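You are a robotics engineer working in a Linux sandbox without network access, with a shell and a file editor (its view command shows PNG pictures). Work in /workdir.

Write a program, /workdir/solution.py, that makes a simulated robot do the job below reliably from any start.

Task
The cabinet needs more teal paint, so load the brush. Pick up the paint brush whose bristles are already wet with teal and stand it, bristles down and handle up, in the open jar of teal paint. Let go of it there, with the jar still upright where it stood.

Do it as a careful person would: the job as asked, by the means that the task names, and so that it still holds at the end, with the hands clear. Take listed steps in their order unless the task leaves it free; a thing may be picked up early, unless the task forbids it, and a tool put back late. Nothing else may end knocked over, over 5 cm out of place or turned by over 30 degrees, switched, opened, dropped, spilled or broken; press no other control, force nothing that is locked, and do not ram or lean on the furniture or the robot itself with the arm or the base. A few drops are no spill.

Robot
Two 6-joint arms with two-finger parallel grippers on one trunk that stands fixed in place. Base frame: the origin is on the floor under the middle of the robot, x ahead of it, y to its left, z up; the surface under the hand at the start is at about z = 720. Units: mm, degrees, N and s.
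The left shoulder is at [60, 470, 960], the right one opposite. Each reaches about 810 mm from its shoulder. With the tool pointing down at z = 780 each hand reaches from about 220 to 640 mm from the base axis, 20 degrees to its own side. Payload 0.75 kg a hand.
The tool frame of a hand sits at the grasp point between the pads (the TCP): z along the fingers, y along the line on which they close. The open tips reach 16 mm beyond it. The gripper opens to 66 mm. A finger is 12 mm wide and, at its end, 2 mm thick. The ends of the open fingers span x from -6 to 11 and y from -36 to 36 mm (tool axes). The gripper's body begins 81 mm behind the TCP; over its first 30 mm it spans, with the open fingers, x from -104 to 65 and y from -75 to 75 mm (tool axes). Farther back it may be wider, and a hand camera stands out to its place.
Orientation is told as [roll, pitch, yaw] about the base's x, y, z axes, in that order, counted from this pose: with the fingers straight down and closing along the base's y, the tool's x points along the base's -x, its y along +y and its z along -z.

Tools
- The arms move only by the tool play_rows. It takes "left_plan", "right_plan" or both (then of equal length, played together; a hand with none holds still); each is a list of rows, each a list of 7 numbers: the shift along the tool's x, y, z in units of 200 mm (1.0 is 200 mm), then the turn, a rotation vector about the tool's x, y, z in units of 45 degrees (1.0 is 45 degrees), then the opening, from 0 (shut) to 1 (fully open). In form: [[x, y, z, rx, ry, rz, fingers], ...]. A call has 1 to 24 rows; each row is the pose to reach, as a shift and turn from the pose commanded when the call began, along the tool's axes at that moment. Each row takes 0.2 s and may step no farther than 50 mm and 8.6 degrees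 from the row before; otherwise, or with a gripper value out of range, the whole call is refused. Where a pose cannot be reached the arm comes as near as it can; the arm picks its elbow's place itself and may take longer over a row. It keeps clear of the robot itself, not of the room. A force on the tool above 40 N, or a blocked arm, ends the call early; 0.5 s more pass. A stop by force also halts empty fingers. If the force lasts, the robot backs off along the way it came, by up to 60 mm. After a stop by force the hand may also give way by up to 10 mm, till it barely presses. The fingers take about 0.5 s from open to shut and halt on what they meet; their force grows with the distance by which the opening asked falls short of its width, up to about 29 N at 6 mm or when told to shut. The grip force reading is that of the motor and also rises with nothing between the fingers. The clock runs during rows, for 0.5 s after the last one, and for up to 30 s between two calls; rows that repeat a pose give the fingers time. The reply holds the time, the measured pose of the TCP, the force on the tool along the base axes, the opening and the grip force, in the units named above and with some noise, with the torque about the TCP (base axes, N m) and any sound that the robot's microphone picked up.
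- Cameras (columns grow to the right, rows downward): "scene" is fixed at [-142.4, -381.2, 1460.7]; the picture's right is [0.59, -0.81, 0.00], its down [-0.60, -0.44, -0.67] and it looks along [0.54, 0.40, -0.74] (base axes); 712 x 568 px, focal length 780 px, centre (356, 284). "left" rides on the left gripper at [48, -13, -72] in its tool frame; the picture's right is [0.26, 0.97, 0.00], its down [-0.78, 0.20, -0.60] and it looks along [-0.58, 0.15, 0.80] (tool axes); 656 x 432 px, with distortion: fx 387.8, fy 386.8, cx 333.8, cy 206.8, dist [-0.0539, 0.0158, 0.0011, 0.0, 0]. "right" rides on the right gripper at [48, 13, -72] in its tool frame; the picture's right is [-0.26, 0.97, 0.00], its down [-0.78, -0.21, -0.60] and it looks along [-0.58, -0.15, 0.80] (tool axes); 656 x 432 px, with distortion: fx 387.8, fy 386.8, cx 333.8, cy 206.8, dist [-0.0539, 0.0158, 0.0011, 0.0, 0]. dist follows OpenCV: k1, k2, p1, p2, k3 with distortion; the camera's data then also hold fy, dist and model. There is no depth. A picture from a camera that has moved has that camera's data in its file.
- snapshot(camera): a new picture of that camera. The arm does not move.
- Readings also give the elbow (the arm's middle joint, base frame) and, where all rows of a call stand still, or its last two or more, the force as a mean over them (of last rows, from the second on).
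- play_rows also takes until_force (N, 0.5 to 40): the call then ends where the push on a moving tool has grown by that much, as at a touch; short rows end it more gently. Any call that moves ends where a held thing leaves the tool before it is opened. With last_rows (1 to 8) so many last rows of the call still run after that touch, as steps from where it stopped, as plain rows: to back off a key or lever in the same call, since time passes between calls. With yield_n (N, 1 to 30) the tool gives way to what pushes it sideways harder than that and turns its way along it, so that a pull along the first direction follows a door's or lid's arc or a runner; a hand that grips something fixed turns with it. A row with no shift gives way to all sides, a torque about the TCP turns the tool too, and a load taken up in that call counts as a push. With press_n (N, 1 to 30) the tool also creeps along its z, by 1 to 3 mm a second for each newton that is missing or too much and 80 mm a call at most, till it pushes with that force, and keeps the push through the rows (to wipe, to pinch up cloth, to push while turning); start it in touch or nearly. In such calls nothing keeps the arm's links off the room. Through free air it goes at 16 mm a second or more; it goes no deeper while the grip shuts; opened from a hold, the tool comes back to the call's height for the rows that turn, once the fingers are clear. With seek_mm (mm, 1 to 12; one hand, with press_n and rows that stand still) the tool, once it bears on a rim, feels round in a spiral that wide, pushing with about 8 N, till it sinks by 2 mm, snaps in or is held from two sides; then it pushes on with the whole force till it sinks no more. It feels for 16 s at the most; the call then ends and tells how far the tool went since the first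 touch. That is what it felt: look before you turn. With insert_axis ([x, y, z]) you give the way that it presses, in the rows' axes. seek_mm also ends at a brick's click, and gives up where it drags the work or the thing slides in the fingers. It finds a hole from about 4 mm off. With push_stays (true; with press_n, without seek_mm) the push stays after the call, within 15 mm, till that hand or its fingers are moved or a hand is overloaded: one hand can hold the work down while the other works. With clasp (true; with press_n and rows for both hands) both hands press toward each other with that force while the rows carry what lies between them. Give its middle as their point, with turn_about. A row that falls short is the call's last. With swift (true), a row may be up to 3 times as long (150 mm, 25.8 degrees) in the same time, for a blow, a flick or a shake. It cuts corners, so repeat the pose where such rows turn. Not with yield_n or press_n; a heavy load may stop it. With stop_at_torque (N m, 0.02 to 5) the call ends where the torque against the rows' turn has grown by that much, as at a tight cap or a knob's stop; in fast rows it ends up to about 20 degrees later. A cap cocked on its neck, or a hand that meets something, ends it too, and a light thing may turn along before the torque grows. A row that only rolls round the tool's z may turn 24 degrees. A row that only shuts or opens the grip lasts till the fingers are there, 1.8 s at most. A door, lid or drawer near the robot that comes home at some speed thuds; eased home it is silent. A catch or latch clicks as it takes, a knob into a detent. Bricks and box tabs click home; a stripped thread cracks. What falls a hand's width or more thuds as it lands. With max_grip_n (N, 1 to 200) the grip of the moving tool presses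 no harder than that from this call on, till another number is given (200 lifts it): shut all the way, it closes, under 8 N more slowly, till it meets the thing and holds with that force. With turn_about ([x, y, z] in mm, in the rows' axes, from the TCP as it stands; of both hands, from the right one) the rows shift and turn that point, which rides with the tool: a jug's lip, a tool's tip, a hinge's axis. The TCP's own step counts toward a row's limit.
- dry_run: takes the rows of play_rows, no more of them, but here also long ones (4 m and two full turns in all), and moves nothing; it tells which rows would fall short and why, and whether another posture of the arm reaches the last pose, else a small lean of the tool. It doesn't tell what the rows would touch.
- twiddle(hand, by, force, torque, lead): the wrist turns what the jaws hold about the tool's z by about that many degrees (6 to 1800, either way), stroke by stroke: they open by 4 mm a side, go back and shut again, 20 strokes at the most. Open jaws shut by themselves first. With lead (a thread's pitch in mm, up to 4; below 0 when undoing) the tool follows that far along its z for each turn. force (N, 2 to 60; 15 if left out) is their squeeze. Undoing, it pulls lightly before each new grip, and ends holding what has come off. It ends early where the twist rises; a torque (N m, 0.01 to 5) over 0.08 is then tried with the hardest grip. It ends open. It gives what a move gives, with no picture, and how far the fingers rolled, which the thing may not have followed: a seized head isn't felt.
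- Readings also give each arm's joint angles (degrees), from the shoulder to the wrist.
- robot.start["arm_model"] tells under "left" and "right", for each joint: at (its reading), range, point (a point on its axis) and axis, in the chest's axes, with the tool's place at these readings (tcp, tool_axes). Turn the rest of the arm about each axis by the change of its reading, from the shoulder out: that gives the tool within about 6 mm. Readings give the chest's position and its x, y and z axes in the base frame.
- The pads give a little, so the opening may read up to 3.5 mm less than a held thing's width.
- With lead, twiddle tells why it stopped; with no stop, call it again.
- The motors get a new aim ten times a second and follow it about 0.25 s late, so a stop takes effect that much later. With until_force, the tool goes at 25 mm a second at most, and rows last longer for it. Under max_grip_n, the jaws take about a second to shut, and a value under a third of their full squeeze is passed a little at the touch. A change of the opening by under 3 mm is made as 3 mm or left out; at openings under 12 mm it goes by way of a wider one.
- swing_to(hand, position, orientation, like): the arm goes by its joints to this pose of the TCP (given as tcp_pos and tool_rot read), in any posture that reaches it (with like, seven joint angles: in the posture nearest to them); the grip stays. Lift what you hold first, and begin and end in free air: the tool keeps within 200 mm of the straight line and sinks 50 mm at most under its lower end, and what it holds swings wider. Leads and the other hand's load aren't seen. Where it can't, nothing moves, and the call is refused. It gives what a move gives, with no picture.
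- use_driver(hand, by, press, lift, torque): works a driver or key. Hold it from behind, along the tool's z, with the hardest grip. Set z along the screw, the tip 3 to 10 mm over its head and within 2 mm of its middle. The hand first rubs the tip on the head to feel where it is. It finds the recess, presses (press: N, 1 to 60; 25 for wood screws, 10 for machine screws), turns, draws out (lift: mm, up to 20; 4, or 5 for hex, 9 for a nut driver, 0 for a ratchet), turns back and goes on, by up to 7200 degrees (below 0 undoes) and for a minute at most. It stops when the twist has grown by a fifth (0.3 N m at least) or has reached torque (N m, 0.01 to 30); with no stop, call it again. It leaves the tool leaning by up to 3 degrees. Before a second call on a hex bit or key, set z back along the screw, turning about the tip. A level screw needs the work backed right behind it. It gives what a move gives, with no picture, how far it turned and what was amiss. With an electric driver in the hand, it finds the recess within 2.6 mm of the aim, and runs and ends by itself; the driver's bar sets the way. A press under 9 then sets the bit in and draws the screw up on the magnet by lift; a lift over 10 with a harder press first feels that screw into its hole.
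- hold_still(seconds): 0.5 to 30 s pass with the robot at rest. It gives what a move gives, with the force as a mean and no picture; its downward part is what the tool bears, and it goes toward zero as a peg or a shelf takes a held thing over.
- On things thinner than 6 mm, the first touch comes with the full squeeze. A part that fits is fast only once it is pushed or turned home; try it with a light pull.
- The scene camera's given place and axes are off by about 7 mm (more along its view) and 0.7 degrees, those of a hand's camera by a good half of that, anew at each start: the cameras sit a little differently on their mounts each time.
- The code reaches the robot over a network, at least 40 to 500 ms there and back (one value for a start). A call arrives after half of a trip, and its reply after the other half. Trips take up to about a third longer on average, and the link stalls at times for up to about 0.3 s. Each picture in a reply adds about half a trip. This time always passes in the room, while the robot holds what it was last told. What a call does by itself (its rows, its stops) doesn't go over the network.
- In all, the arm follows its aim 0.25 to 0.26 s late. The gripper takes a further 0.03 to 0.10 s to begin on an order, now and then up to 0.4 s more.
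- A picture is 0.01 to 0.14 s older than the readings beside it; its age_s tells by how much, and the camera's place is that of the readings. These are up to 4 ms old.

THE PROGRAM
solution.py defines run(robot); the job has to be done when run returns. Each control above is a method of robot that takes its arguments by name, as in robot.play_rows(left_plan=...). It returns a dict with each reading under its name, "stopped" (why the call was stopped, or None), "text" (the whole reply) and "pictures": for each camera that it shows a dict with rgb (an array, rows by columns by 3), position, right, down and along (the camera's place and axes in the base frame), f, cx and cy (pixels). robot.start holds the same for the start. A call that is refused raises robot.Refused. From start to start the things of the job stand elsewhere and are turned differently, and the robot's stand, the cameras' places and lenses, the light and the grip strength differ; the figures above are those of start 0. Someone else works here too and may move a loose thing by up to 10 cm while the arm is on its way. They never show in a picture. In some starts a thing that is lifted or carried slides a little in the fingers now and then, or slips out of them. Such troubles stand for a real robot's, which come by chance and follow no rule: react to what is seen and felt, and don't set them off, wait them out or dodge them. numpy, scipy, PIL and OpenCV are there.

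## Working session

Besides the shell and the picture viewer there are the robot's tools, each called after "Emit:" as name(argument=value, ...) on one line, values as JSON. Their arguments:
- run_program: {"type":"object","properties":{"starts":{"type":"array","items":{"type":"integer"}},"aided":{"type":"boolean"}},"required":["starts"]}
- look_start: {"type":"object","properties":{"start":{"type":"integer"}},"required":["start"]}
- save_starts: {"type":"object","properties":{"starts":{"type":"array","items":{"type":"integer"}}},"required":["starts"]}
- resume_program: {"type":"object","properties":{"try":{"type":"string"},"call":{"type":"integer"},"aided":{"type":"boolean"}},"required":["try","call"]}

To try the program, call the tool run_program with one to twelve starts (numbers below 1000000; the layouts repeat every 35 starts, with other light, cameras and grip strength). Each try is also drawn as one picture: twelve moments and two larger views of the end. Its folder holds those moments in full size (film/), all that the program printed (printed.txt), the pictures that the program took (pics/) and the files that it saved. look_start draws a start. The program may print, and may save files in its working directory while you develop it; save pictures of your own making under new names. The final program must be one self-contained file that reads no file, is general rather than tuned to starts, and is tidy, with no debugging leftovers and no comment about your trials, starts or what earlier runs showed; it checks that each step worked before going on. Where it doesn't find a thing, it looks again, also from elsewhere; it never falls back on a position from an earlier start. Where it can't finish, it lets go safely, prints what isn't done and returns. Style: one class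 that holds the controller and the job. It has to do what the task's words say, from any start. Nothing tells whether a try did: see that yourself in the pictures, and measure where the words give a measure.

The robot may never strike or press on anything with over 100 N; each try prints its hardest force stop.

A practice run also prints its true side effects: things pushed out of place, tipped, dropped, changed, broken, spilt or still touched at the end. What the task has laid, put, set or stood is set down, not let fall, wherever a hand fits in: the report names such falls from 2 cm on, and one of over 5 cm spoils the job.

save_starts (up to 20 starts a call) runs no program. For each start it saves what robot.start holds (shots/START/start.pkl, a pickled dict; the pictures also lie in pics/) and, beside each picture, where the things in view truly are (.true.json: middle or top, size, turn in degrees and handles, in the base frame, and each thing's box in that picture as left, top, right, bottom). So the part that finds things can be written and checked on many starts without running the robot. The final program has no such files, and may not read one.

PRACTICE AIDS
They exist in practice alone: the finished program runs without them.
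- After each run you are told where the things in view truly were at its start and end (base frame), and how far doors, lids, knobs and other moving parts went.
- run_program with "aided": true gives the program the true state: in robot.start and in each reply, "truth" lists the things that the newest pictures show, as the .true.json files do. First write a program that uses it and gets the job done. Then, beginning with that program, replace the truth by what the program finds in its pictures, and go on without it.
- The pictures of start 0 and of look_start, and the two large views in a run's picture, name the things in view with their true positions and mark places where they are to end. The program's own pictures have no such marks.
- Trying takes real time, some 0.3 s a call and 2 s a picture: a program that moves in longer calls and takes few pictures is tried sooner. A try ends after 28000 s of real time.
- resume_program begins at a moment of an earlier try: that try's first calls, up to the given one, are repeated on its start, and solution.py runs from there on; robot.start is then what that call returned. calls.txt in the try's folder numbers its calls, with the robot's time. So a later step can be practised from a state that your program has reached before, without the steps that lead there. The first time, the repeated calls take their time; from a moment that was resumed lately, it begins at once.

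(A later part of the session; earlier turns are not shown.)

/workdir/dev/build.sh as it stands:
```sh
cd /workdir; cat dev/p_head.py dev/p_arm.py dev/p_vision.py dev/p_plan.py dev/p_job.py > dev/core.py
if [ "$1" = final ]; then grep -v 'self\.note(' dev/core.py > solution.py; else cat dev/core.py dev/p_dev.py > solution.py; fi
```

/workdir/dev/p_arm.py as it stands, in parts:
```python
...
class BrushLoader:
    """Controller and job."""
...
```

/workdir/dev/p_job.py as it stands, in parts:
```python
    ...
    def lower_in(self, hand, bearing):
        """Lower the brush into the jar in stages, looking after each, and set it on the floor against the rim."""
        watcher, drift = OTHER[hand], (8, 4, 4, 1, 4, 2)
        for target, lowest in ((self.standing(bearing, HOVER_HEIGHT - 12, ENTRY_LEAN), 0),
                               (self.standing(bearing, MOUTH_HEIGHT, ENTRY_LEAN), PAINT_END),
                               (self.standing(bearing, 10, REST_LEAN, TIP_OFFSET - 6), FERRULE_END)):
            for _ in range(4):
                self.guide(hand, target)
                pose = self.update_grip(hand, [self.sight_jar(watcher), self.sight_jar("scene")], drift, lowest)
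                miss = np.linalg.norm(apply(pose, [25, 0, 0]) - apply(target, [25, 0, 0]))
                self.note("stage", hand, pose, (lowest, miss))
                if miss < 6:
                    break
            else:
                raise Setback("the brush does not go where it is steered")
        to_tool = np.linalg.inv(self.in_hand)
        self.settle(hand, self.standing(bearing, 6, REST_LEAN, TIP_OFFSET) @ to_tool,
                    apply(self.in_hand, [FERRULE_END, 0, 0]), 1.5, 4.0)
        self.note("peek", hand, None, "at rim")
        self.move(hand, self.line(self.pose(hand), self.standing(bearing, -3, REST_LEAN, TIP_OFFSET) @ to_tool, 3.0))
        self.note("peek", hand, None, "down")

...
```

Emit:
run_program(starts=[2,0,4], aided=true)

```text
start 2: the program ran to its end; ended at 80 s after 63 calls; force stops 0; side effects: none; picture: runs/008_start2/film.png
truly, at the start (base frame, mm): wet paint brush middle [306.0, 146.0, 727.0], turned 142.0 degrees; teal paint jar middle [374.0, -73.0, 764.0], turned 87.0 degrees; teal paint jar lid middle [475.0, -205.0, 727.0], turned -90.0 degrees; used stir stick middle [440.0, 300.0, 722.0], turned -85.0 degrees; water mister trigger middle [690.0, 369.0, 900.0], turned to -0.0 degrees (shut 0.0, open 20.0); sanding block middle [550.0, 330.0, 735.0], turned -75.0 degrees
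truly, at the end (base frame, mm): wet paint brush middle [415.0, -82.0, 822.0], turned 169.0 degrees; teal paint jar middle [378.0, -74.0, 764.0], turned 89.0 degrees; black rag middle [470.0, -457.0, 734.0], its own corners [[495.0, -451.0, 721.0], [501.0, -396.0, 721.0], [393.0, -424.0, 721.0], [474.0, -555.0, 721.0]], 42% lying open; used stir stick middle [440.0, 300.0, 722.0], turned -85.0 degrees; coral paint jar middle [459.0, -639.0, 754.0], turned -50.0 degrees; sanding block middle [550.0, 330.0, 735.0], turned -75.0 degrees; pink rag middle [556.0, -498.0, 734.0], its own corners [[552.0, -523.0, 721.0], [498.0, -535.0, 721.0], [516.0, -424.0, 721.0], [654.0, -493.0, 721.0]], 42% lying open; teal paint jar lid middle [475.0, -205.0, 727.0], turned -90.0 degrees
truly, parts that move: water mister trigger turns from 0 (shut) to 20 (open) degrees: -0 at the start, -0 to -0 on the way, -0 at the end; mirror door turns from 0 (shut) to 120 (open) degrees: 0 at the start, 0 to 0 on the way, 0 at the end
Setback: the brush is not under the hand.
    TRUE at rim [409.0, -84.0, 841.0] yaw 165.0 tilt 77 z [728.0, 954.0] tip along 9.8 across -0.9 jar [375.0, -74.0, 765.0]
    TRUE down [411.0, -84.0, 836.0] yaw 166.0 tilt 78 z [723.0, 949.0] tip along 10.7 across -1.7 jar [378.0, -74.0, 764.0]
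    TRUE released [415.0, -82.0, 822.0] yaw 169.0 tilt 52 z [727.0, 916.0] tip along -32.3 across -0.8 jar [378.0, -74.0, 764.0]
70.7 STANDS ['scene'] score 1.00 lean 34
    TRUE end [415.0, -82.0, 822.0] yaw 169.0 tilt 52 z [727.0, 916.0] tip along -32.3 across -0.8 jar [378.0, -74.0, 764.0]
Done: the brush stands in the jar.

start 0: the program ran to its end; ended at 80 s after 50 calls; force stops 0; side effects: none; picture: runs/008_start0/film.png
truly, at the start (base frame, mm): wet paint brush middle [369.0, -6.0, 727.0], turned 30.0 degrees; teal paint jar middle [306.0, -229.0, 764.0], turned 160.0 degrees; used stir stick middle [440.0, 193.0, 722.0], turned -85.0 degrees; teal paint jar lid middle [475.0, -312.0, 727.0], turned -90.0 degrees; sanding block middle [550.0, 223.0, 735.0], turned -75.0 degrees; narrow paint brush middle [642.0, -5.0, 725.0], turned -94.0 degrees; black rag middle [470.0, -457.0, 734.0], its own corners [[495.0, -451.0, 721.0], [501.0, -396.0, 721.0], [393.0, -424.0, 721.0], [474.0, -555.0, 721.0]], 42% lying open; wide paint brush middle [711.0, -5.0, 728.0], turned -82.0 degrees
truly, at the end (base frame, mm): wet paint brush middle [281.0, -203.0, 817.0], turned -47.0 degrees; teal paint jar middle [305.0, -229.0, 764.0], turned 162.0 degrees; black rag middle [470.0, -457.0, 734.0], its own corners [[495.0, -451.0, 721.0], [501.0, -396.0, 721.0], [393.0, -424.0, 721.0], [474.0, -555.0, 721.0]], 42% lying open; teal paint jar lid middle [475.0, -312.0, 727.0], turned -90.0 degrees; coral paint jar middle [459.0, -639.0, 754.0], turned -50.0 degrees; pink rag middle [555.0, -498.0, 734.0], its own corners [[552.0, -524.0, 721.0], [498.0, -535.0, 721.0], [516.0, -424.0, 721.0], [654.0, -493.0, 721.0]], 42% lying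 open
    TRUE at rim [281.0, -207.0, 840.0] yaw -40.0 tilt 79 z [726.0, 953.0] tip along 11.5 across -0.8 jar [306.0, -229.0, 764.0]
    TRUE down [281.0, -206.0, 836.0] yaw -44.0 tilt 79 z [723.0, 949.0] tip along 11.5 across 0.1 jar [305.0, -229.0, 764.0]
    TRUE released [281.0, -203.0, 817.0] yaw -47.0 tilt 53 z [722.0, 912.0] tip along -33.2 across -0.2 jar [305.0, -229.0, 764.0]
68.0 STANDS ['left', 'scene'] score 0.93 lean 38
    TRUE end [281.0, -203.0, 817.0] yaw -47.0 tilt 53 z [722.0, 912.0] tip along -33.2 across -0.2 jar [305.0, -229.0, 764.0]
Done: the brush stands in the jar.

start 4: the program ran to its end; ended at 80 s after 60 calls; force stops 1, the hardest at 40 N; side effects: brush is still touched; brush does not stay where it was left; picture: runs/008_start4/film.png
truly, at the start (base frame, mm): wet paint brush middle [365.0, 156.0, 727.0], turned -57.0 degrees; teal paint jar middle [392.0, -134.0, 764.0], turned -9.0 degrees; teal paint jar lid middle [538.0, -75.0, 727.0], turned -90.0 degrees
truly, at the end (base frame, mm): wet paint brush middle [401.0, -129.0, 961.0], turned -20.0 degrees; teal paint jar middle [392.0, -134.0, 764.0], turned -9.0 degrees; teal paint jar lid middle [538.0, -75.0, 727.0], turned -90.0 degrees; black rag middle [620.0, -357.0, 734.0], its own corners [[645.0, -351.0, 721.0], [651.0, -296.0, 721.0], [543.0, -324.0, 721.0], [624.0, -455.0, 721.0]], 42% lying open
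Setback: the brush slipped out of the fingers.
Setback: the fingers did not close on the brush's handle.
Setback: there is no clear way for the right arm.
Setback: there is no clear way for the right arm.
Setback: there is no clear way for the right arm.
Setback: there is no clear way for the right arm.
Setback: there is no clear way for the right arm.
Setback: there is no clear way for the right arm.
Not done: the brush does not stand in the jar.
```

```bash
cd /workdir; cut -c1-200 runs/008_start2/log.txt | grep -v '^    \(jar\|held\)' | head -90
```

```text
    TRUE  [306.0, 146.0, 727.0] yaw 142.0 tilt 0 z [719.0, 734.0] jar [374.0, -73.0, 764.0]
    brush scene#0 0.99 
    brushfit scene#0 112.00 [328.  125.1 740. ]
0.0 PLAN left station 138 tilt 25 roll 0 side 0 shunt None jar [377.5 -75.6 720. ] neck [328.  125.1 727. ] yaw -39
  4.7 mv r n13 to [ 310. -423. 1080.] err [-1.6  2.1  4.1] 0.5d F [10.2, 2.5, 3.2] op 66.0  
  7.5 mv l n11 to [288. 157. 907.] err [-0.3  0.5 -4.2] 0.5d F [1.7, -2.2, 4.6] op 66.0  
    TRUE  [306.0, 146.0, 727.0] yaw 142.0 tilt 0 z [719.0, 734.0] jar [374.0, -73.0, 764.0]
    brush left#1 0.94 
    brushfit left#1 94.00 [318.6 155.9 721.4]
    TRUE  [306.0, 146.0, 727.0] yaw 142.0 tilt 0 z [719.0, 734.0] jar [374.0, -73.0, 764.0]
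  9.7 mv l n4 to [325. 151. 812.] err [ 0.8 -2.2  3.1] 0.2d F [-11.0, 10.9, 3.3] op 66.0  
    TRUE  [306.0, 146.0, 727.0] yaw 142.0 tilt 0 z [719.0, 734.0] jar [374.0, -73.0, 764.0]
    brush left#3 0.48 [321.6 146.9 713.4]
    brushfit left#3 68.00 [321.1 150.8 721.5]
  11.2 mv l n3 to [327. 146. 762.] err [-1.4  0.5 -2.4] 0.4d F [-10.1, 11.8, 4.3] op 66.0  
  12.0 mv l n1 to [327. 146. 762.] err [ 0.8 -0.3 -0.1] 0.1d F [-9.0, 10.8, 3.7] op 66.0  
    TRUE  [368.0, 142.0, 727.0] yaw 135.0 tilt 0 z [719.0, 734.0] jar [374.0, -73.0, 764.0]
    brush left#4 0.19 [339.1 171.8 729.5]
Setback: the brush is not under the hand.
  14.6 mv l n8 to [328. 146. 945.] err [-1.9 -0.5  0.8] 0.4d F [1.2, -2.4, -6.2] op 66.0  
    TRUE  [368.0, 142.0, 727.0] yaw 135.0 tilt 0 z [719.0, 734.0] jar [374.0, -73.0, 764.0]
    brush scene#5 1.00 
    brushfit scene#5 112.00 [387.9 118.3 740.7]
17.0 PLAN left station 136 tilt 15 roll 0 side 0 shunt None jar [377.5 -75.4 720. ] neck [387.9 118.3 727. ] yaw -46
  20.2 mv l n7 to [352. 155. 907.] err [-0.1  0.7 -4.4] 0.5d F [1.8, -2.7, 4.4] op 66.0  
    TRUE  [368.0, 142.0, 727.0] yaw 135.0 tilt 0 z [719.0, 734.0] jar [374.0, -73.0, 764.0]
    brush left#6 0.98 
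    brushfit left#6 97.00 [379.8 149.4 721.1]
    TRUE  [368.0, 142.0, 727.0] yaw 135.0 tilt 0 z [719.0, 734.0] jar [374.0, -73.0, 764.0]
  22.2 mv l n4 to [384. 145. 812.] err [-1.5  3.  -2.6] 0.9d F [2.8, -3.7, 4.9] op 66.0  
    TRUE  [368.0, 142.0, 727.0] yaw 135.0 tilt 0 z [719.0, 734.0] jar [374.0, -73.0, 764.0]
    brush left#8 0.43 [382.8 140.4 713.1]
    brushfit left#8 67.00 [382.8 143.5 720.2]
  23.6 mv l n3 to [387. 140. 760.] err [-0.  -1.3  2. ] 0.3d F [-8.4, 9.0, 4.4] op 66.0  
    TRUE  [368.0, 142.0, 727.0] yaw 135.0 tilt 0 z [719.0, 734.0] jar [374.0, -73.0, 764.0]
    brush left#9 0.38 [385.8 146.5 712.2]
    brushfit left#9 59.00 [384.  142.5 721.3]
23.6 GRASP neck [384.  142.5 721.3] yaw -43.1
  25.2 mv l n1 to [388. 139. 747.] err [-0.2 -0.1 -0.2] 0.1d F [-9.5, 8.8, 5.1] op 45.0  
  26.8 mv l n5 to [388. 139. 725.] err [ 1.  -0.3 11.8] 0.9d F [-14.8, 13.3, 22.5] op 45.0  
28.6 SHUT opening 15.5 want 15.3 grip 32.9 tcp [396.6 142.5 737.1] F [-0.9, 7.0, 20.3]
  32.2 mv l n15 to [388. 139. 985.] err [ -8.1  -4.3 -11.8] 1.6d F [-0.5, 0.2, -8.6] op 15.2  
  36.3 mv l n17 to [379. -76. 981.] err [ 0.2  1.9 -3.3] 0.2d F [-4.2, 18.4, 0.2] op 15.2  
  41.9 mv r n22 to [ 500. -288.  955.] err [  1.5   0.1 -11. ] 1.2d F [5.6, 0.1, 5.8] op 66.0  
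    TRUE  [374.0, -86.0, 956.0] yaw 161.0 tilt 80 z [843.0, 1070.0] tip along -15.6 across -12.3 jar [374.0, -73.0, 764.0]
  46.6 mv r n19 to [ 255. -288.  955.] err [1.1 2.7 4.7] 0.9d F [0.6, -0.9, 7.7] op 66.0  
    TRUE  [374.0, -87.0, 956.0] yaw 161.0 tilt 80 z [843.0, 1070.0] tip along -15.2 across -13.2 jar [374.0, -73.0, 764.0]
    TRUE  [374.0, -87.0, 956.0] yaw 161.0 tilt 80 z [843.0, 1070.0] tip along -15.2 across -13.2 jar [374.0, -73.0, 764.0]
46.6 JOINT ['right', 'right', 'scene'] agree 174 change [  1.5 -17.4   3.1  -0.2   5.2  -1.4]
  49.1 mv l n2 to [386. -60. 966.] err [ 3.9  1.5 -0.5] 0.7d F [5.6, -19.6, -6.0] op 15.2  
  49.9 mv l n1 to [386. -60. 966.] err [ 0.2  0.5 -0.4] 0.2d F [6.5, -18.7, -5.7] op 15.2  
    TRUE  [383.0, -71.0, 943.0] yaw 171.0 tilt 85 z [828.0, 1057.0] tip along -1.4 across 3.4 jar [374.0, -73.0, 764.0]
    TRUE  [383.0, -71.0, 943.0] yaw 171.0 tilt 85 z [828.0, 1057.0] tip along -1.4 across 3.4 jar [374.0, -73.0, 764.0]
49.9 JOINT ['right', 'scene'] agree 178 change [-4.5  2.8  1.9 -0.3  0.4  0.4]
49.9 STAGE 0 miss 5.9 tip-jar [ -2.1   2.8 108.3] axis [  9.  -1. 100.]
  52.2 mv l n3 to [388. -63. 933.] err [-3.6 -0.2  0.2] 0.2d F [-4.6, 16.5, 3.1] op 15.2  
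  53.0 mv l n1 to [388. -63. 933.] err [-1.2 -2.4  0.2] 0.3d F [-6.5, 17.1, 2.5] op 15.2  
  53.8 mv l n1 to [388. -63. 933.] err [ 0.3  0.7 -3.4] 0.5d F [3.0, -10.0, -2.6] op 15.2  
  54.6 mv l n1 to [388. -63. 933.] err [ 0.1  0.9 -1.8] 0.5d F [1.4, 0.9, -8.7] op 15.2  
    TRUE  [384.0, -74.0, 908.0] yaw 164.0 tilt 85 z [794.0, 1022.0] tip along -0.0 across 1.8 jar [374.0, -73.0, 764.0]
    TRUE  [384.0, -74.0, 909.0] yaw 164.0 tilt 85 z [794.0, 1023.0] tip along -0.0 across 1.8 jar [374.0, -73.0, 764.0]
54.6 JOINT ['right', 'scene'] agree 157 change [ 0.1 -0.8 -0.5 -0.2  0.4 -0.3]
54.6 STAGE 27.0 miss 2.2 tip-jar [-1.   1.5 73.3] axis [ 9. -3. 99.]
  57.5 mv l n6 to [410. -68. 869.] err [ 0.4 -1.7  0.7] 0.7d F [-6.1, 16.9, 4.5] op 15.5  
  58.3 mv l n1 to [410. -68. 869.] err [ 0.6  0.6 -4.1] 0.9d F [3.9, -10.3, -3.6] op 15.5  
  59.2 mv l n1 to [410. -68. 869.] err [1.7 0.8 2. ] 0.9d F [1.4, -3.8, -6.1] op 15.8  
  60.0 mv l n1 to [410. -68. 869.] err [ 0.1 -0.7  0.4] 0.4d F [6.2, -16.9, -8.6] op 15.5  
    TRUE  [403.0, -81.0, 845.0] yaw 165.0 tilt 78 z [732.0, 958.0] tip along 6.4 across -0.2 jar [374.0, -73.0, 764.0]
    TRUE  [403.0, -81.0, 845.0] yaw 165.0 tilt 78 z [732.0, 958.0] tip along 6.4 across -0.2 jar [374.0, -73.0, 764.0]
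60.0 JOINT ['right', 'scene'] agree 122 change [-0.8  1.1  1.6 -0.2 -0.9  0.4]
60.0 STAGE 80.0 miss 0.7 tip-jar [ 7.3 -1.5 12.5] axis [19. -5. 98.]
  62.1 mv l n3 to [417. -72. 865.] err [-1.7 -1.3  0.6] 0.6d F [-7.5, 17.7, 5.4] op 15.5  
  62.9 mv l n1 to [417. -72. 865.] err [-0.8 -0.8  0.1] 0.3d F [-5.3, 11.1, 4.8] op 15.5  
    TRUE at rim [409.0, -84.0, 841.0] yaw 165.0 tilt 77 z [728.0, 954.0] tip along 9.8 across -0.9 jar [375.0, -74.0, 765.0]
  64.4 mv l n4 to [417. -72. 856.] err [ 0.7 -0.8  3.9] 0.7d F [-7.5, 16.8, 5.8] op 15.5  
    TRUE down [411.0, -84.0, 836.0] yaw 166.0 tilt 78 z [723.0, 949.0] tip along 10.7 across -1.7 jar [378.0, -74.0, 764.0]
    TRUE released [415.0, -82.0, 822.0] yaw 169.0 tilt 52 z [727.0, 916.0] tip along -32.3 across -0.8 jar [378.0, -74.0, 764.0]
  69.3 mv l n6 to [358. -55. 884.] err [-1.9  0.  -3.8] 0.5d F [5.6, -18.0, -8.0] op 44.3  
    TRUE  [415.0, -82.0, 822.0] yaw 169.0 tilt 52 z [727.0, 916.0] tip along -32.3 across -0.8 jar [378.0, -74.0, 764.0]
    TRUE  [415.0, -82.0, 822.0] yaw 169.0 tilt 52 z [727.0, 916.0] tip along -32.3 across -0.8 jar [378.0, -74.0, 764.0]
70.7 STANDS ['scene'] score 1.00 lean 34
  74.7 mv r n13 to [ 310. -423. 1080.] err [-1.1  0.3  2.1] 0.5d F [-9.4, -0.9, -9.5] op 66.0  
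  80.1 mv l n24 to [ 310.  423. 1080.] err [ 0.8 -0.1  4.3] 1.0d F [-9.0, 1.8, -8.1] op 66.0  
    TRUE end [415.0, -82.0, 822.0] yaw 169.0 tilt 52 z [727.0, 916.0] tip along -32.3 across -0.8 jar [378.0, -74.0, 764.0]
Done: the brush stands in the jar.
```

```bash
cd /workdir; cut -c1-220 runs/008_start4/log.txt | grep -v '^    \(jar\|held\)' | head -110
```

```text
    TRUE  [365.0, 156.0, 727.0] yaw -57.0 tilt 0 z [719.0, 734.0] jar [392.0, -134.0, 764.0]
    brush scene#0 1.00 
    brushfit scene#0 112.00 [357.3 187.8 743.5]
0.0 PLAN left station 136 tilt 15 roll 0 side 0 shunt None jar [ 395.7 -113.2  720. ] neck [357.3 187.8 727. ] yaw 123
  4.1 mv r n11 to [ 310. -423. 1080.] err [-1.8  1.4  1.5] 0.6d F [10.8, 2.4, 3.7] op 66.0  
  10.1 mv l n24 to [385. 145. 907.] err [ 0.3 -0.   0.4] 0.4d F [2.0, -2.3, 7.1] op 66.0  
    TRUE  [365.0, 156.0, 727.0] yaw -57.0 tilt 0 z [719.0, 734.0] jar [392.0, -134.0, 764.0]
    brush left#1 0.96 
    brushfit left#1 92.00 [355.7 169.8 728.3]
    TRUE  [365.0, 156.0, 727.0] yaw -57.0 tilt 0 z [719.0, 734.0] jar [392.0, -134.0, 764.0]
  12.3 mv l n5 to [352. 175. 812.] err [-0.9 -0.6 -3.1] 0.3d F [5.1, -2.9, 5.2] op 66.0  
    TRUE  [365.0, 156.0, 727.0] yaw -57.0 tilt 0 z [719.0, 734.0] jar [392.0, -134.0, 764.0]
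    brush left#3 0.38 [358.7 178.8 720.3]
    brushfit left#3 62.00 [360.2 172.6 732.5]
  13.7 mv l n2 to [357. 177. 773.] err [-0.3  0.8 -0.3] 0.4d F [-5.6, 3.1, 5.9] op 66.0  
    TRUE  [365.0, 156.0, 727.0] yaw -57.0 tilt 0 z [719.0, 734.0] jar [392.0, -134.0, 764.0]
    brush left#4 0.36 [360.2 178.6 724.5]
    brushfit left#4 60.00 [362.1 174.4 731.3]
13.7 GRASP neck [362.1 174.4 731.3] yaw 125.5
  14.8 mv l n1 to [359. 179. 757.] err [ 0.6 -0.3 -0.6] 0.3d F [-0.2, -2.1, 6.1] op 45.0  
  16.4 mv l n5 to [359. 179. 735.] err [1.1 0.  2.8] 0.3d F [-10.0, 9.9, 9.3] op 45.0  
18.2 SHUT opening 15.8 want 15.3 grip 32.5 tcp [360.1 176.9 737.7] F [-7.1, 3.8, 7.8]
Setback: the brush slipped out of the fingers.
  23.8 mv l n5 to [360. 180. 945.] err [-1.4  3.2  2. ] 0.5d F [-1.1, 2.0, -8.7] op 40.0  
    TRUE  [367.0, 167.0, 727.0] yaw -62.0 tilt 0 z [719.0, 734.0] jar [392.0, -134.0, 764.0]
    brush scene#5 0.99 
    brushfit scene#5 113.00 [360.8 199.4 743.2]
26.4 PLAN left station 136 tilt 15 roll 0 side 0 shunt None jar [ 395.2 -115.5  720. ] neck [360.8 199.4 727. ] yaw 118
  30.2 mv l n8 to [385. 154. 907.] err [ 0.1  1.4 -1.3] 0.5d F [2.3, -2.5, 7.0] op 66.0  
    TRUE  [367.0, 167.0, 727.0] yaw -62.0 tilt 0 z [719.0, 734.0] jar [392.0, -134.0, 764.0]
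    brush left#6 0.90 
    brushfit left#6 90.00 [359.7 180.9 729.7]
    TRUE  [367.0, 167.0, 727.0] yaw -62.0 tilt 0 z [719.0, 734.0] jar [392.0, -134.0, 764.0]
  32.4 mv l n5 to [357. 186. 812.] err [ 0.3 -1.6  1.2] 0.0d F [4.0, -2.0, 6.2] op 66.0  
    TRUE  [367.0, 167.0, 727.0] yaw -62.0 tilt 0 z [719.0, 734.0] jar [392.0, -134.0, 764.0]
    brush left#8 0.39 [362.7 189.9 721.7]
    brushfit left#8 59.00 [363.  184.4 730.7]
  33.7 mv l n2 to [360. 189. 771.] err [-0.7 -1.1 -0.6] 0.3d F [2.8, -3.2, 5.2] op 66.0  
    TRUE  [367.0, 167.0, 727.0] yaw -62.0 tilt 0 z [719.0, 734.0] jar [392.0, -134.0, 764.0]
    brush left#9 0.37 [363.  190.4 722.7]
    brushfit left#9 58.00 [365.5 185.5 731.7]
33.7 GRASP neck [365.5 185.5 731.7] yaw 120.0
  34.8 mv l n1 to [363. 191. 758.] err [-0.6 -0.  -0.9] 0.2d F [2.0, -2.5, 5.7] op 45.0  
  36.4 mv l n5 to [363. 191. 736.] err [-0.7  1.8  2.3] 0.6d F [-11.4, 10.7, 21.5] op 45.2  
37.3 SHUT opening 25.7 want 15.3 grip 0.1 tcp [360.7 188.4 738.1] F [3.0, -1.5, -1.0]
Setback: the fingers did not close on the brush's handle.
  41.6 mv l n9 to [362. 189. 945.] err [-4.1  1.6  5.8] 0.8d F [-1.9, 1.2, -9.7] op 39.8  ['stops so far: 1, the hardest at 40 N']
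    TRUE  [366.0, 164.0, 727.0] yaw -62.0 tilt 0 z [719.0, 734.0] jar [392.0, -134.0, 764.0]
    brush scene#10 1.00 
    brushfit scene#10 114.00 [359.4 191.5 736.3]
44.2 PLAN left station 136 tilt 15 roll 0 side 0 shunt None jar [ 395.  -110.8  720. ] neck [359.4 191.5 727. ] yaw 118
  47.6 mv l n7 to [384. 146. 907.] err [ 0.8 -0.3 -5.6] 0.5d F [2.7, -2.8, 6.6] op 65.9  ['stops so far: 1, the hardest at 40 N']
    TRUE  [366.0, 164.0, 727.0] yaw -62.0 tilt 0 z [719.0, 734.0] jar [392.0, -134.0, 764.0]
    brush left#11 0.89 
    brushfit left#11 90.00 [358.3 178.  729.5]
    TRUE  [366.0, 164.0, 727.0] yaw -62.0 tilt 0 z [719.0, 734.0] jar [392.0, -134.0, 764.0]
  49.9 mv l n5 to [356. 183. 812.] err [ 1.9 -1.4  3.6] 0.4d F [3.1, -0.3, 4.0] op 65.9  ['stops so far: 1, the hardest at 40 N']
    TRUE  [366.0, 164.0, 727.0] yaw -62.0 tilt 0 z [719.0, 734.0] jar [392.0, -134.0, 764.0]
    brush left#13 0.39 [361.3 187.  721.5]
    brushfit left#13 60.00 [362.3 180.9 732.2]
  51.4 mv l n2 to [359. 186. 772.] err [-1.3  2.4 -4.2] 0.2d F [1.0, -0.8, 5.5] op 65.9  ['stops so far: 1, the hardest at 40 N']
  52.2 mv l n1 to [359. 186. 772.] err [-0.1  1.4  0.5] 0.4d F [-3.0, 3.0, -9.7] op 65.9  ['stops so far: 1, the hardest at 40 N']
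    TRUE  [366.0, 164.0, 727.0] yaw -62.0 tilt 0 z [719.0, 734.0] jar [392.0, -134.0, 764.0]
    brush left#14 0.35 [362.3 180.9 724.2]
    brushfit left#14 54.00 [365.3 182.  733.7]
52.2 GRASP neck [365.3 182.  733.7] yaw 120.1
  53.8 mv l n1 to [362. 187. 760.] err [ 0.5 -2.4 -0.2] 0.4d F [-10.2, 8.0, 6.5] op 44.9  ['stops so far: 1, the hardest at 40 N']
  55.4 mv l n5 to [362. 187. 738.] err [ 0.7 -0.1  1. ] 0.2d F [-3.2, 0.1, 5.6] op 44.9  ['stops so far: 1, the hardest at 40 N']
57.0 SHUT opening 15.7 want 15.3 grip 33.6 tcp [363.5 187.4 738.3] F [-6.6, 7.4, 7.4]
  60.6 mv l n15 to [362. 187. 985.] err [-2.7  2.4  1.8] 0.5d F [-1.0, 1.6, -9.9] op 15.4  ['stops so far: 1, the hardest at 40 N']
  67.4 mv l n27 to [ 397. -112.  981.] err [-1.  -1.7 -6.8] 0.8d F [-8.9, 19.9, 1.4] op 15.4  ['stops so far: 1, the hardest at 40 N']
Setback: there is no clear way for the right arm.
  68.2 mv l n1 to [ 396. -113.  985.] err [ 0.8  1.6 -4.9] 0.7d F [-0.9, 3.6, -8.1] op 15.4  ['stops so far: 1, the hardest at 40 N']
  70.4 mv l n1 to [ 397. -112.  981.] err [1.9 0.9 3.6] 0.5d F [7.8, -18.7, -1.6] op 15.4  ['stops so far: 1, the hardest at 40 N']
Setback: there is no clear way for the right arm.
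  72.4 mv l n1 to [ 397. -112.  981.] err [0.4 1.2 0.1] 0.4d F [3.7, -13.4, 1.4] op 15.4  ['stops so far: 1, the hardest at 40 N']
Setback: there is no clear way for the right arm.
  74.5 mv l n1 to [ 397. -112.  981.] err [-0.3 -0.4  4. ] 0.2d F [-6.1, 19.9, 0.0] op 15.4  ['stops so far: 1, the hardest at 40 N']
Setback: there is no clear way for the right arm.
  76.6 mv l n1 to [ 397. -112.  981.] err [ 0.1 -1.6  3. ] 0.5d F [0.5, -5.1, 6.1] op 15.4  ['stops so far: 1, the hardest at 40 N']
Setback: there is no clear way for the right arm.
  78.7 mv l n1 to [ 397. -112.  981.] err [0.9 1.3 0.2] 0.6d F [-0.1, 5.2, 2.1] op 15.4  ['stops so far: 1, the hardest at 40 N']
Setback: there is no clear way for the right arm.
Not done: the brush does not stand in the jar.
```

View /workdir/runs/008_start4/film.png

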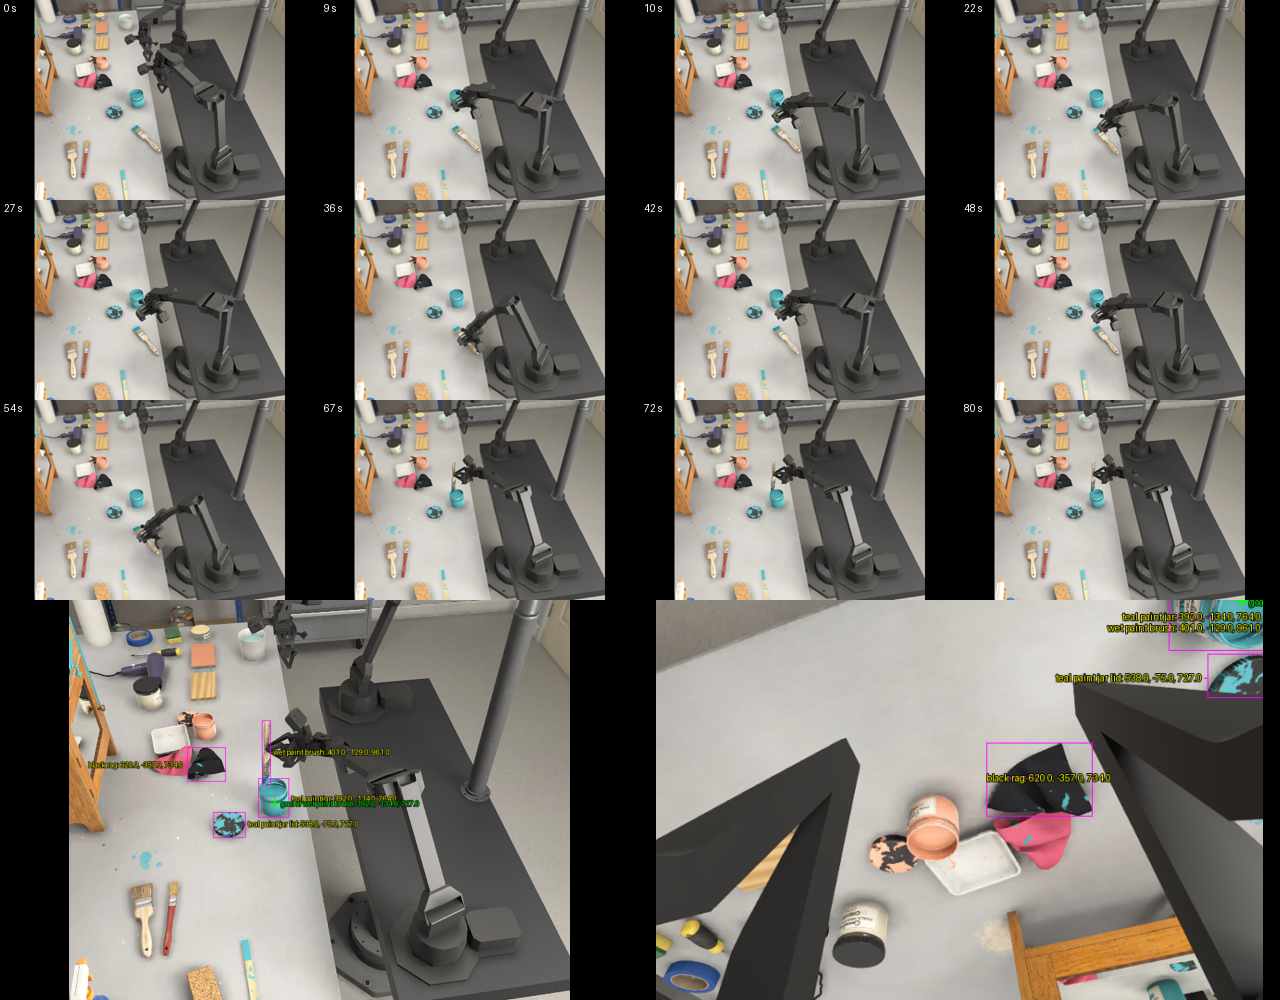

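```bash
cd /workdir; sed -n 8,20p runs/008_start4/calls.txt | cut -c1-260
cat >> dev/p_dev.py <<'E'
_PLAYS = []
_play = BrushLoader.play
def _play_logged(self, hand, twists, **options):
    before = self.state
    try: _play(self, hand, twists, **options)
    finally:
        keep = lambda s: {k: v for k, v in s.items() if k not in ('pictures', 'arm_model', 'truth')}
        _PLAYS.append((hand, [np.array(t) for t in twists], keep(before), keep(self.state), self.holder))
        _pk.dump((_PLAYS, self.arms), open('plays.pkl', 'wb'))
BrushLoader.play = _play_logged
E
sed -i 's/^ENTRY_LEAN, REST_LEAN, TIP_OFFSET = .*/ENTRY_LEAN, REST_LEAN, TIP_OFFSET = 5.0, 6.0, 19.5/' dev/p_head.py
sed -i 's/self.standing(bearing, -3, REST_LEAN/self.standing(bearing, -7, REST_LEAN/' dev/p_job.py
sh dev/build.sh
```

```text
8 12.4 s snapshot
9 13.7 s play_rows
10 13.8 s snapshot
11 14.8 s play_rows
12 16.4 s play_rows
13 18.2 s play_rows
14 20.8 s play_rows
15 22.2 s play_rows
16 23.8 s play_rows
17 25.2 s play_rows
18 26.4 s play_rows
19 26.6 s snapshot
20 30.2 s play_rows
```

Emit:
run_program(starts=[0,6,7], aided=true)

```text
start 0: the program ran to its end; ended at 133 s after 88 calls; force stops 0; side effects: none; picture: runs/009_start0/film.png
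truly, at the start (base frame, mm): wet paint brush middle [369.0, -6.0, 727.0], turned 30.0 degrees; teal paint jar middle [306.0, -229.0, 764.0], turned 160.0 degrees; used stir stick middle [440.0, 193.0, 722.0], turned -85.0 degrees; teal paint jar lid middle [475.0, -312.0, 727.0], turned -90.0 degrees; sanding block middle [550.0, 223.0, 735.0], turned -75.0 degrees; narrow paint brush middle [642.0, -5.0, 725.0], turned -94.0 degrees; black rag middle [470.0, -457.0, 734.0], its own corners [[495.0, -451.0, 721.0], [501.0, -396.0, 721.0], [393.0, -424.0, 721.0], [474.0, -555.0, 721.0]], 42% lying open; wide paint brush middle [711.0, -5.0, 728.0], turned -82.0 degrees
truly, at the end (base frame, mm): wet paint brush middle [292.0, -203.0, 838.0], turned -62.0 degrees; teal paint jar middle [306.0, -229.0, 764.0], turned 160.0 degrees; black rag middle [470.0, -457.0, 734.0], its own corners [[495.0, -451.0, 721.0], [501.0, -396.0, 721.0], [393.0, -424.0, 721.0], [474.0, -555.0, 721.0]], 42% lying open; teal paint jar lid middle [475.0, -312.0, 727.0], turned -90.0 degrees; coral paint jar middle [459.0, -639.0, 754.0], turned -50.0 degrees; pink rag middle [555.0, -498.0, 734.0], its own corners [[552.0, -524.0, 721.0], [498.0, -535.0, 721.0], [516.0, -424.0, 721.0], [654.0, -493.0, 721.0]], 42% lying open
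Setback: the brush slipped out of the fingers.
Setback: the brush does not go where it is steered.
    TRUE at rim [292.0, -205.0, 842.0] yaw -53.0 tilt 86 z [728.0, 956.0] tip along 19.6 across -3.3 jar [306.0, -229.0, 764.0]
    TRUE down [293.0, -204.0, 838.0] yaw -65.0 tilt 86 z [723.0, 952.0] tip along 20.2 across 1.2 jar [306.0, -229.0, 764.0]
    TRUE released [292.0, -203.0, 838.0] yaw -62.0 tilt 85 z [724.0, 952.0] tip along 19.6 across 0.2 jar [306.0, -229.0, 764.0]
122.3 STANDS ['left', 'scene'] score 0.82 lean 4
    TRUE end [292.0, -203.0, 838.0] yaw -62.0 tilt 85 z [724.0, 952.0] tip along 19.6 across 0.2 jar [306.0, -229.0, 764.0]
Done: the brush stands in the jar.

start 6: the program ran to its end; ended at 292 s after 207 calls; force stops 0; side effects: none; picture: runs/009_start6/film.png
truly, at the start (base frame, mm): wet paint brush middle [306.0, 210.0, 727.0], turned -24.0 degrees; teal paint jar middle [250.0, -113.0, 764.0], turned 8.0 degrees; teal paint jar lid middle [476.0, -175.0, 727.0], turned -90.0 degrees; used stir stick middle [441.0, 330.0, 722.0], turned -85.0 degrees
truly, at the end (base frame, mm): wet paint brush middle [235.0, -149.0, 822.0], turned 68.0 degrees; teal paint jar middle [249.0, -113.0, 764.0], turned 7.0 degrees; used stir stick middle [441.0, 330.0, 722.0], turned -85.0 degrees; black rag middle [520.0, -457.0, 734.0], its own corners [[545.0, -451.0, 721.0], [551.0, -396.0, 721.0], [443.0, -424.0, 721.0], [524.0, -555.0, 721.0]], 42% lying open; sanding block middle [551.0, 360.0, 735.0], turned -75.0 degrees; coral paint jar middle [509.0, -639.0, 754.0], turned -50.0 degrees
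Setback: the brush is not under the hand.
Setback: the brush slipped out of the fingers.
Setback: the brush slipped out of the fingers.
Setback: the held brush and the jar could not be seen together.
Setback: the held brush and the jar could not be seen together.
Setback: the held brush and the jar could not be seen together.
Setback: the held brush and the jar could not be seen together.
    TRUE at rim [239.0, -140.0, 839.0] yaw 99.0 tilt 84 z [724.0, 953.0] tip along 14.2 across -14.3 jar [249.0, -112.0, 764.0]
    TRUE down [240.0, -143.0, 838.0] yaw 97.0 tilt 82 z [723.0, 953.0] tip along 12.8 across -12.6 jar [249.0, -113.0, 764.0]
    TRUE released [235.0, -149.0, 822.0] yaw 68.0 tilt 51 z [730.0, 915.0] tip along -33.1 across 0.5 jar [249.0, -113.0, 764.0]
280.0 STANDS ['scene'] score 0.99 lean 36
    TRUE end [235.0, -149.0, 822.0] yaw 68.0 tilt 51 z [730.0, 915.0] tip along -33.1 across 0.5 jar [249.0, -113.0, 764.0]
Done: the brush stands in the jar.

start 7: the program ran to its end; ended at 417 s after 259 calls; force stops 0; side effects: none; picture: runs/009_start7/film.png
truly, at the start (base frame, mm): wet paint brush middle [323.0, 68.0, 727.0], turned -170.0 degrees; teal paint jar middle [410.0, -93.0, 764.0], turned 5.0 degrees; used stir stick middle [540.0, 391.0, 722.0], turned -85.0 degrees; teal paint jar lid middle [575.0, -114.0, 727.0], turned -90.0 degrees; black rag middle [570.0, -307.0, 734.0], its own corners [[595.0, -301.0, 721.0], [601.0, -246.0, 721.0], [493.0, -274.0, 721.0], [574.0, -405.0, 721.0]], 42% lying open
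truly, at the end (base frame, mm): wet paint brush middle [432.0, -126.0, 818.0], turned 125.0 degrees; teal paint jar middle [411.0, -96.0, 764.0], turned 5.0 degrees; coral paint jar middle [559.0, -489.0, 754.0], turned -50.0 degrees
truly, parts that move: mirror door turns from 0 (shut) to 120 (open) degrees: 0 at the start, 0 to 0 on the way, 0 at the end
Setback: the held brush and the jar could not be seen together.
Setback: the held brush and the jar could not be seen together.
Setback: the brush does not go where it is steered.
Setback: the brush does not go where it is steered.
Setback: the brush does not go where it is steered.
Setback: the brush does not go where it is steered.
    TRUE at rim [435.0, -109.0, 846.0] yaw 157.0 tilt 84 z [732.0, 961.0] tip along 19.2 across -4.2 jar [408.0, -93.0, 764.0]
    TRUE down [437.0, -108.0, 838.0] yaw 153.0 tilt 84 z [724.0, 952.0] tip along 19.8 across -0.7 jar [409.0, -93.0, 764.0]
    TRUE released [431.0, -128.0, 820.0] yaw 124.0 tilt 52 z [726.0, 914.0] tip along -32.5 across -1.3 jar [411.0, -96.0, 764.0]
404.0 STANDS ['right', 'scene'] score 0.84 lean 38
    TRUE end [432.0, -126.0, 818.0] yaw 125.0 tilt 52 z [723.0, 912.0] tip along -33.6 across -0.0 jar [411.0, -96.0, 764.0]
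Done: the brush stands in the jar.
```

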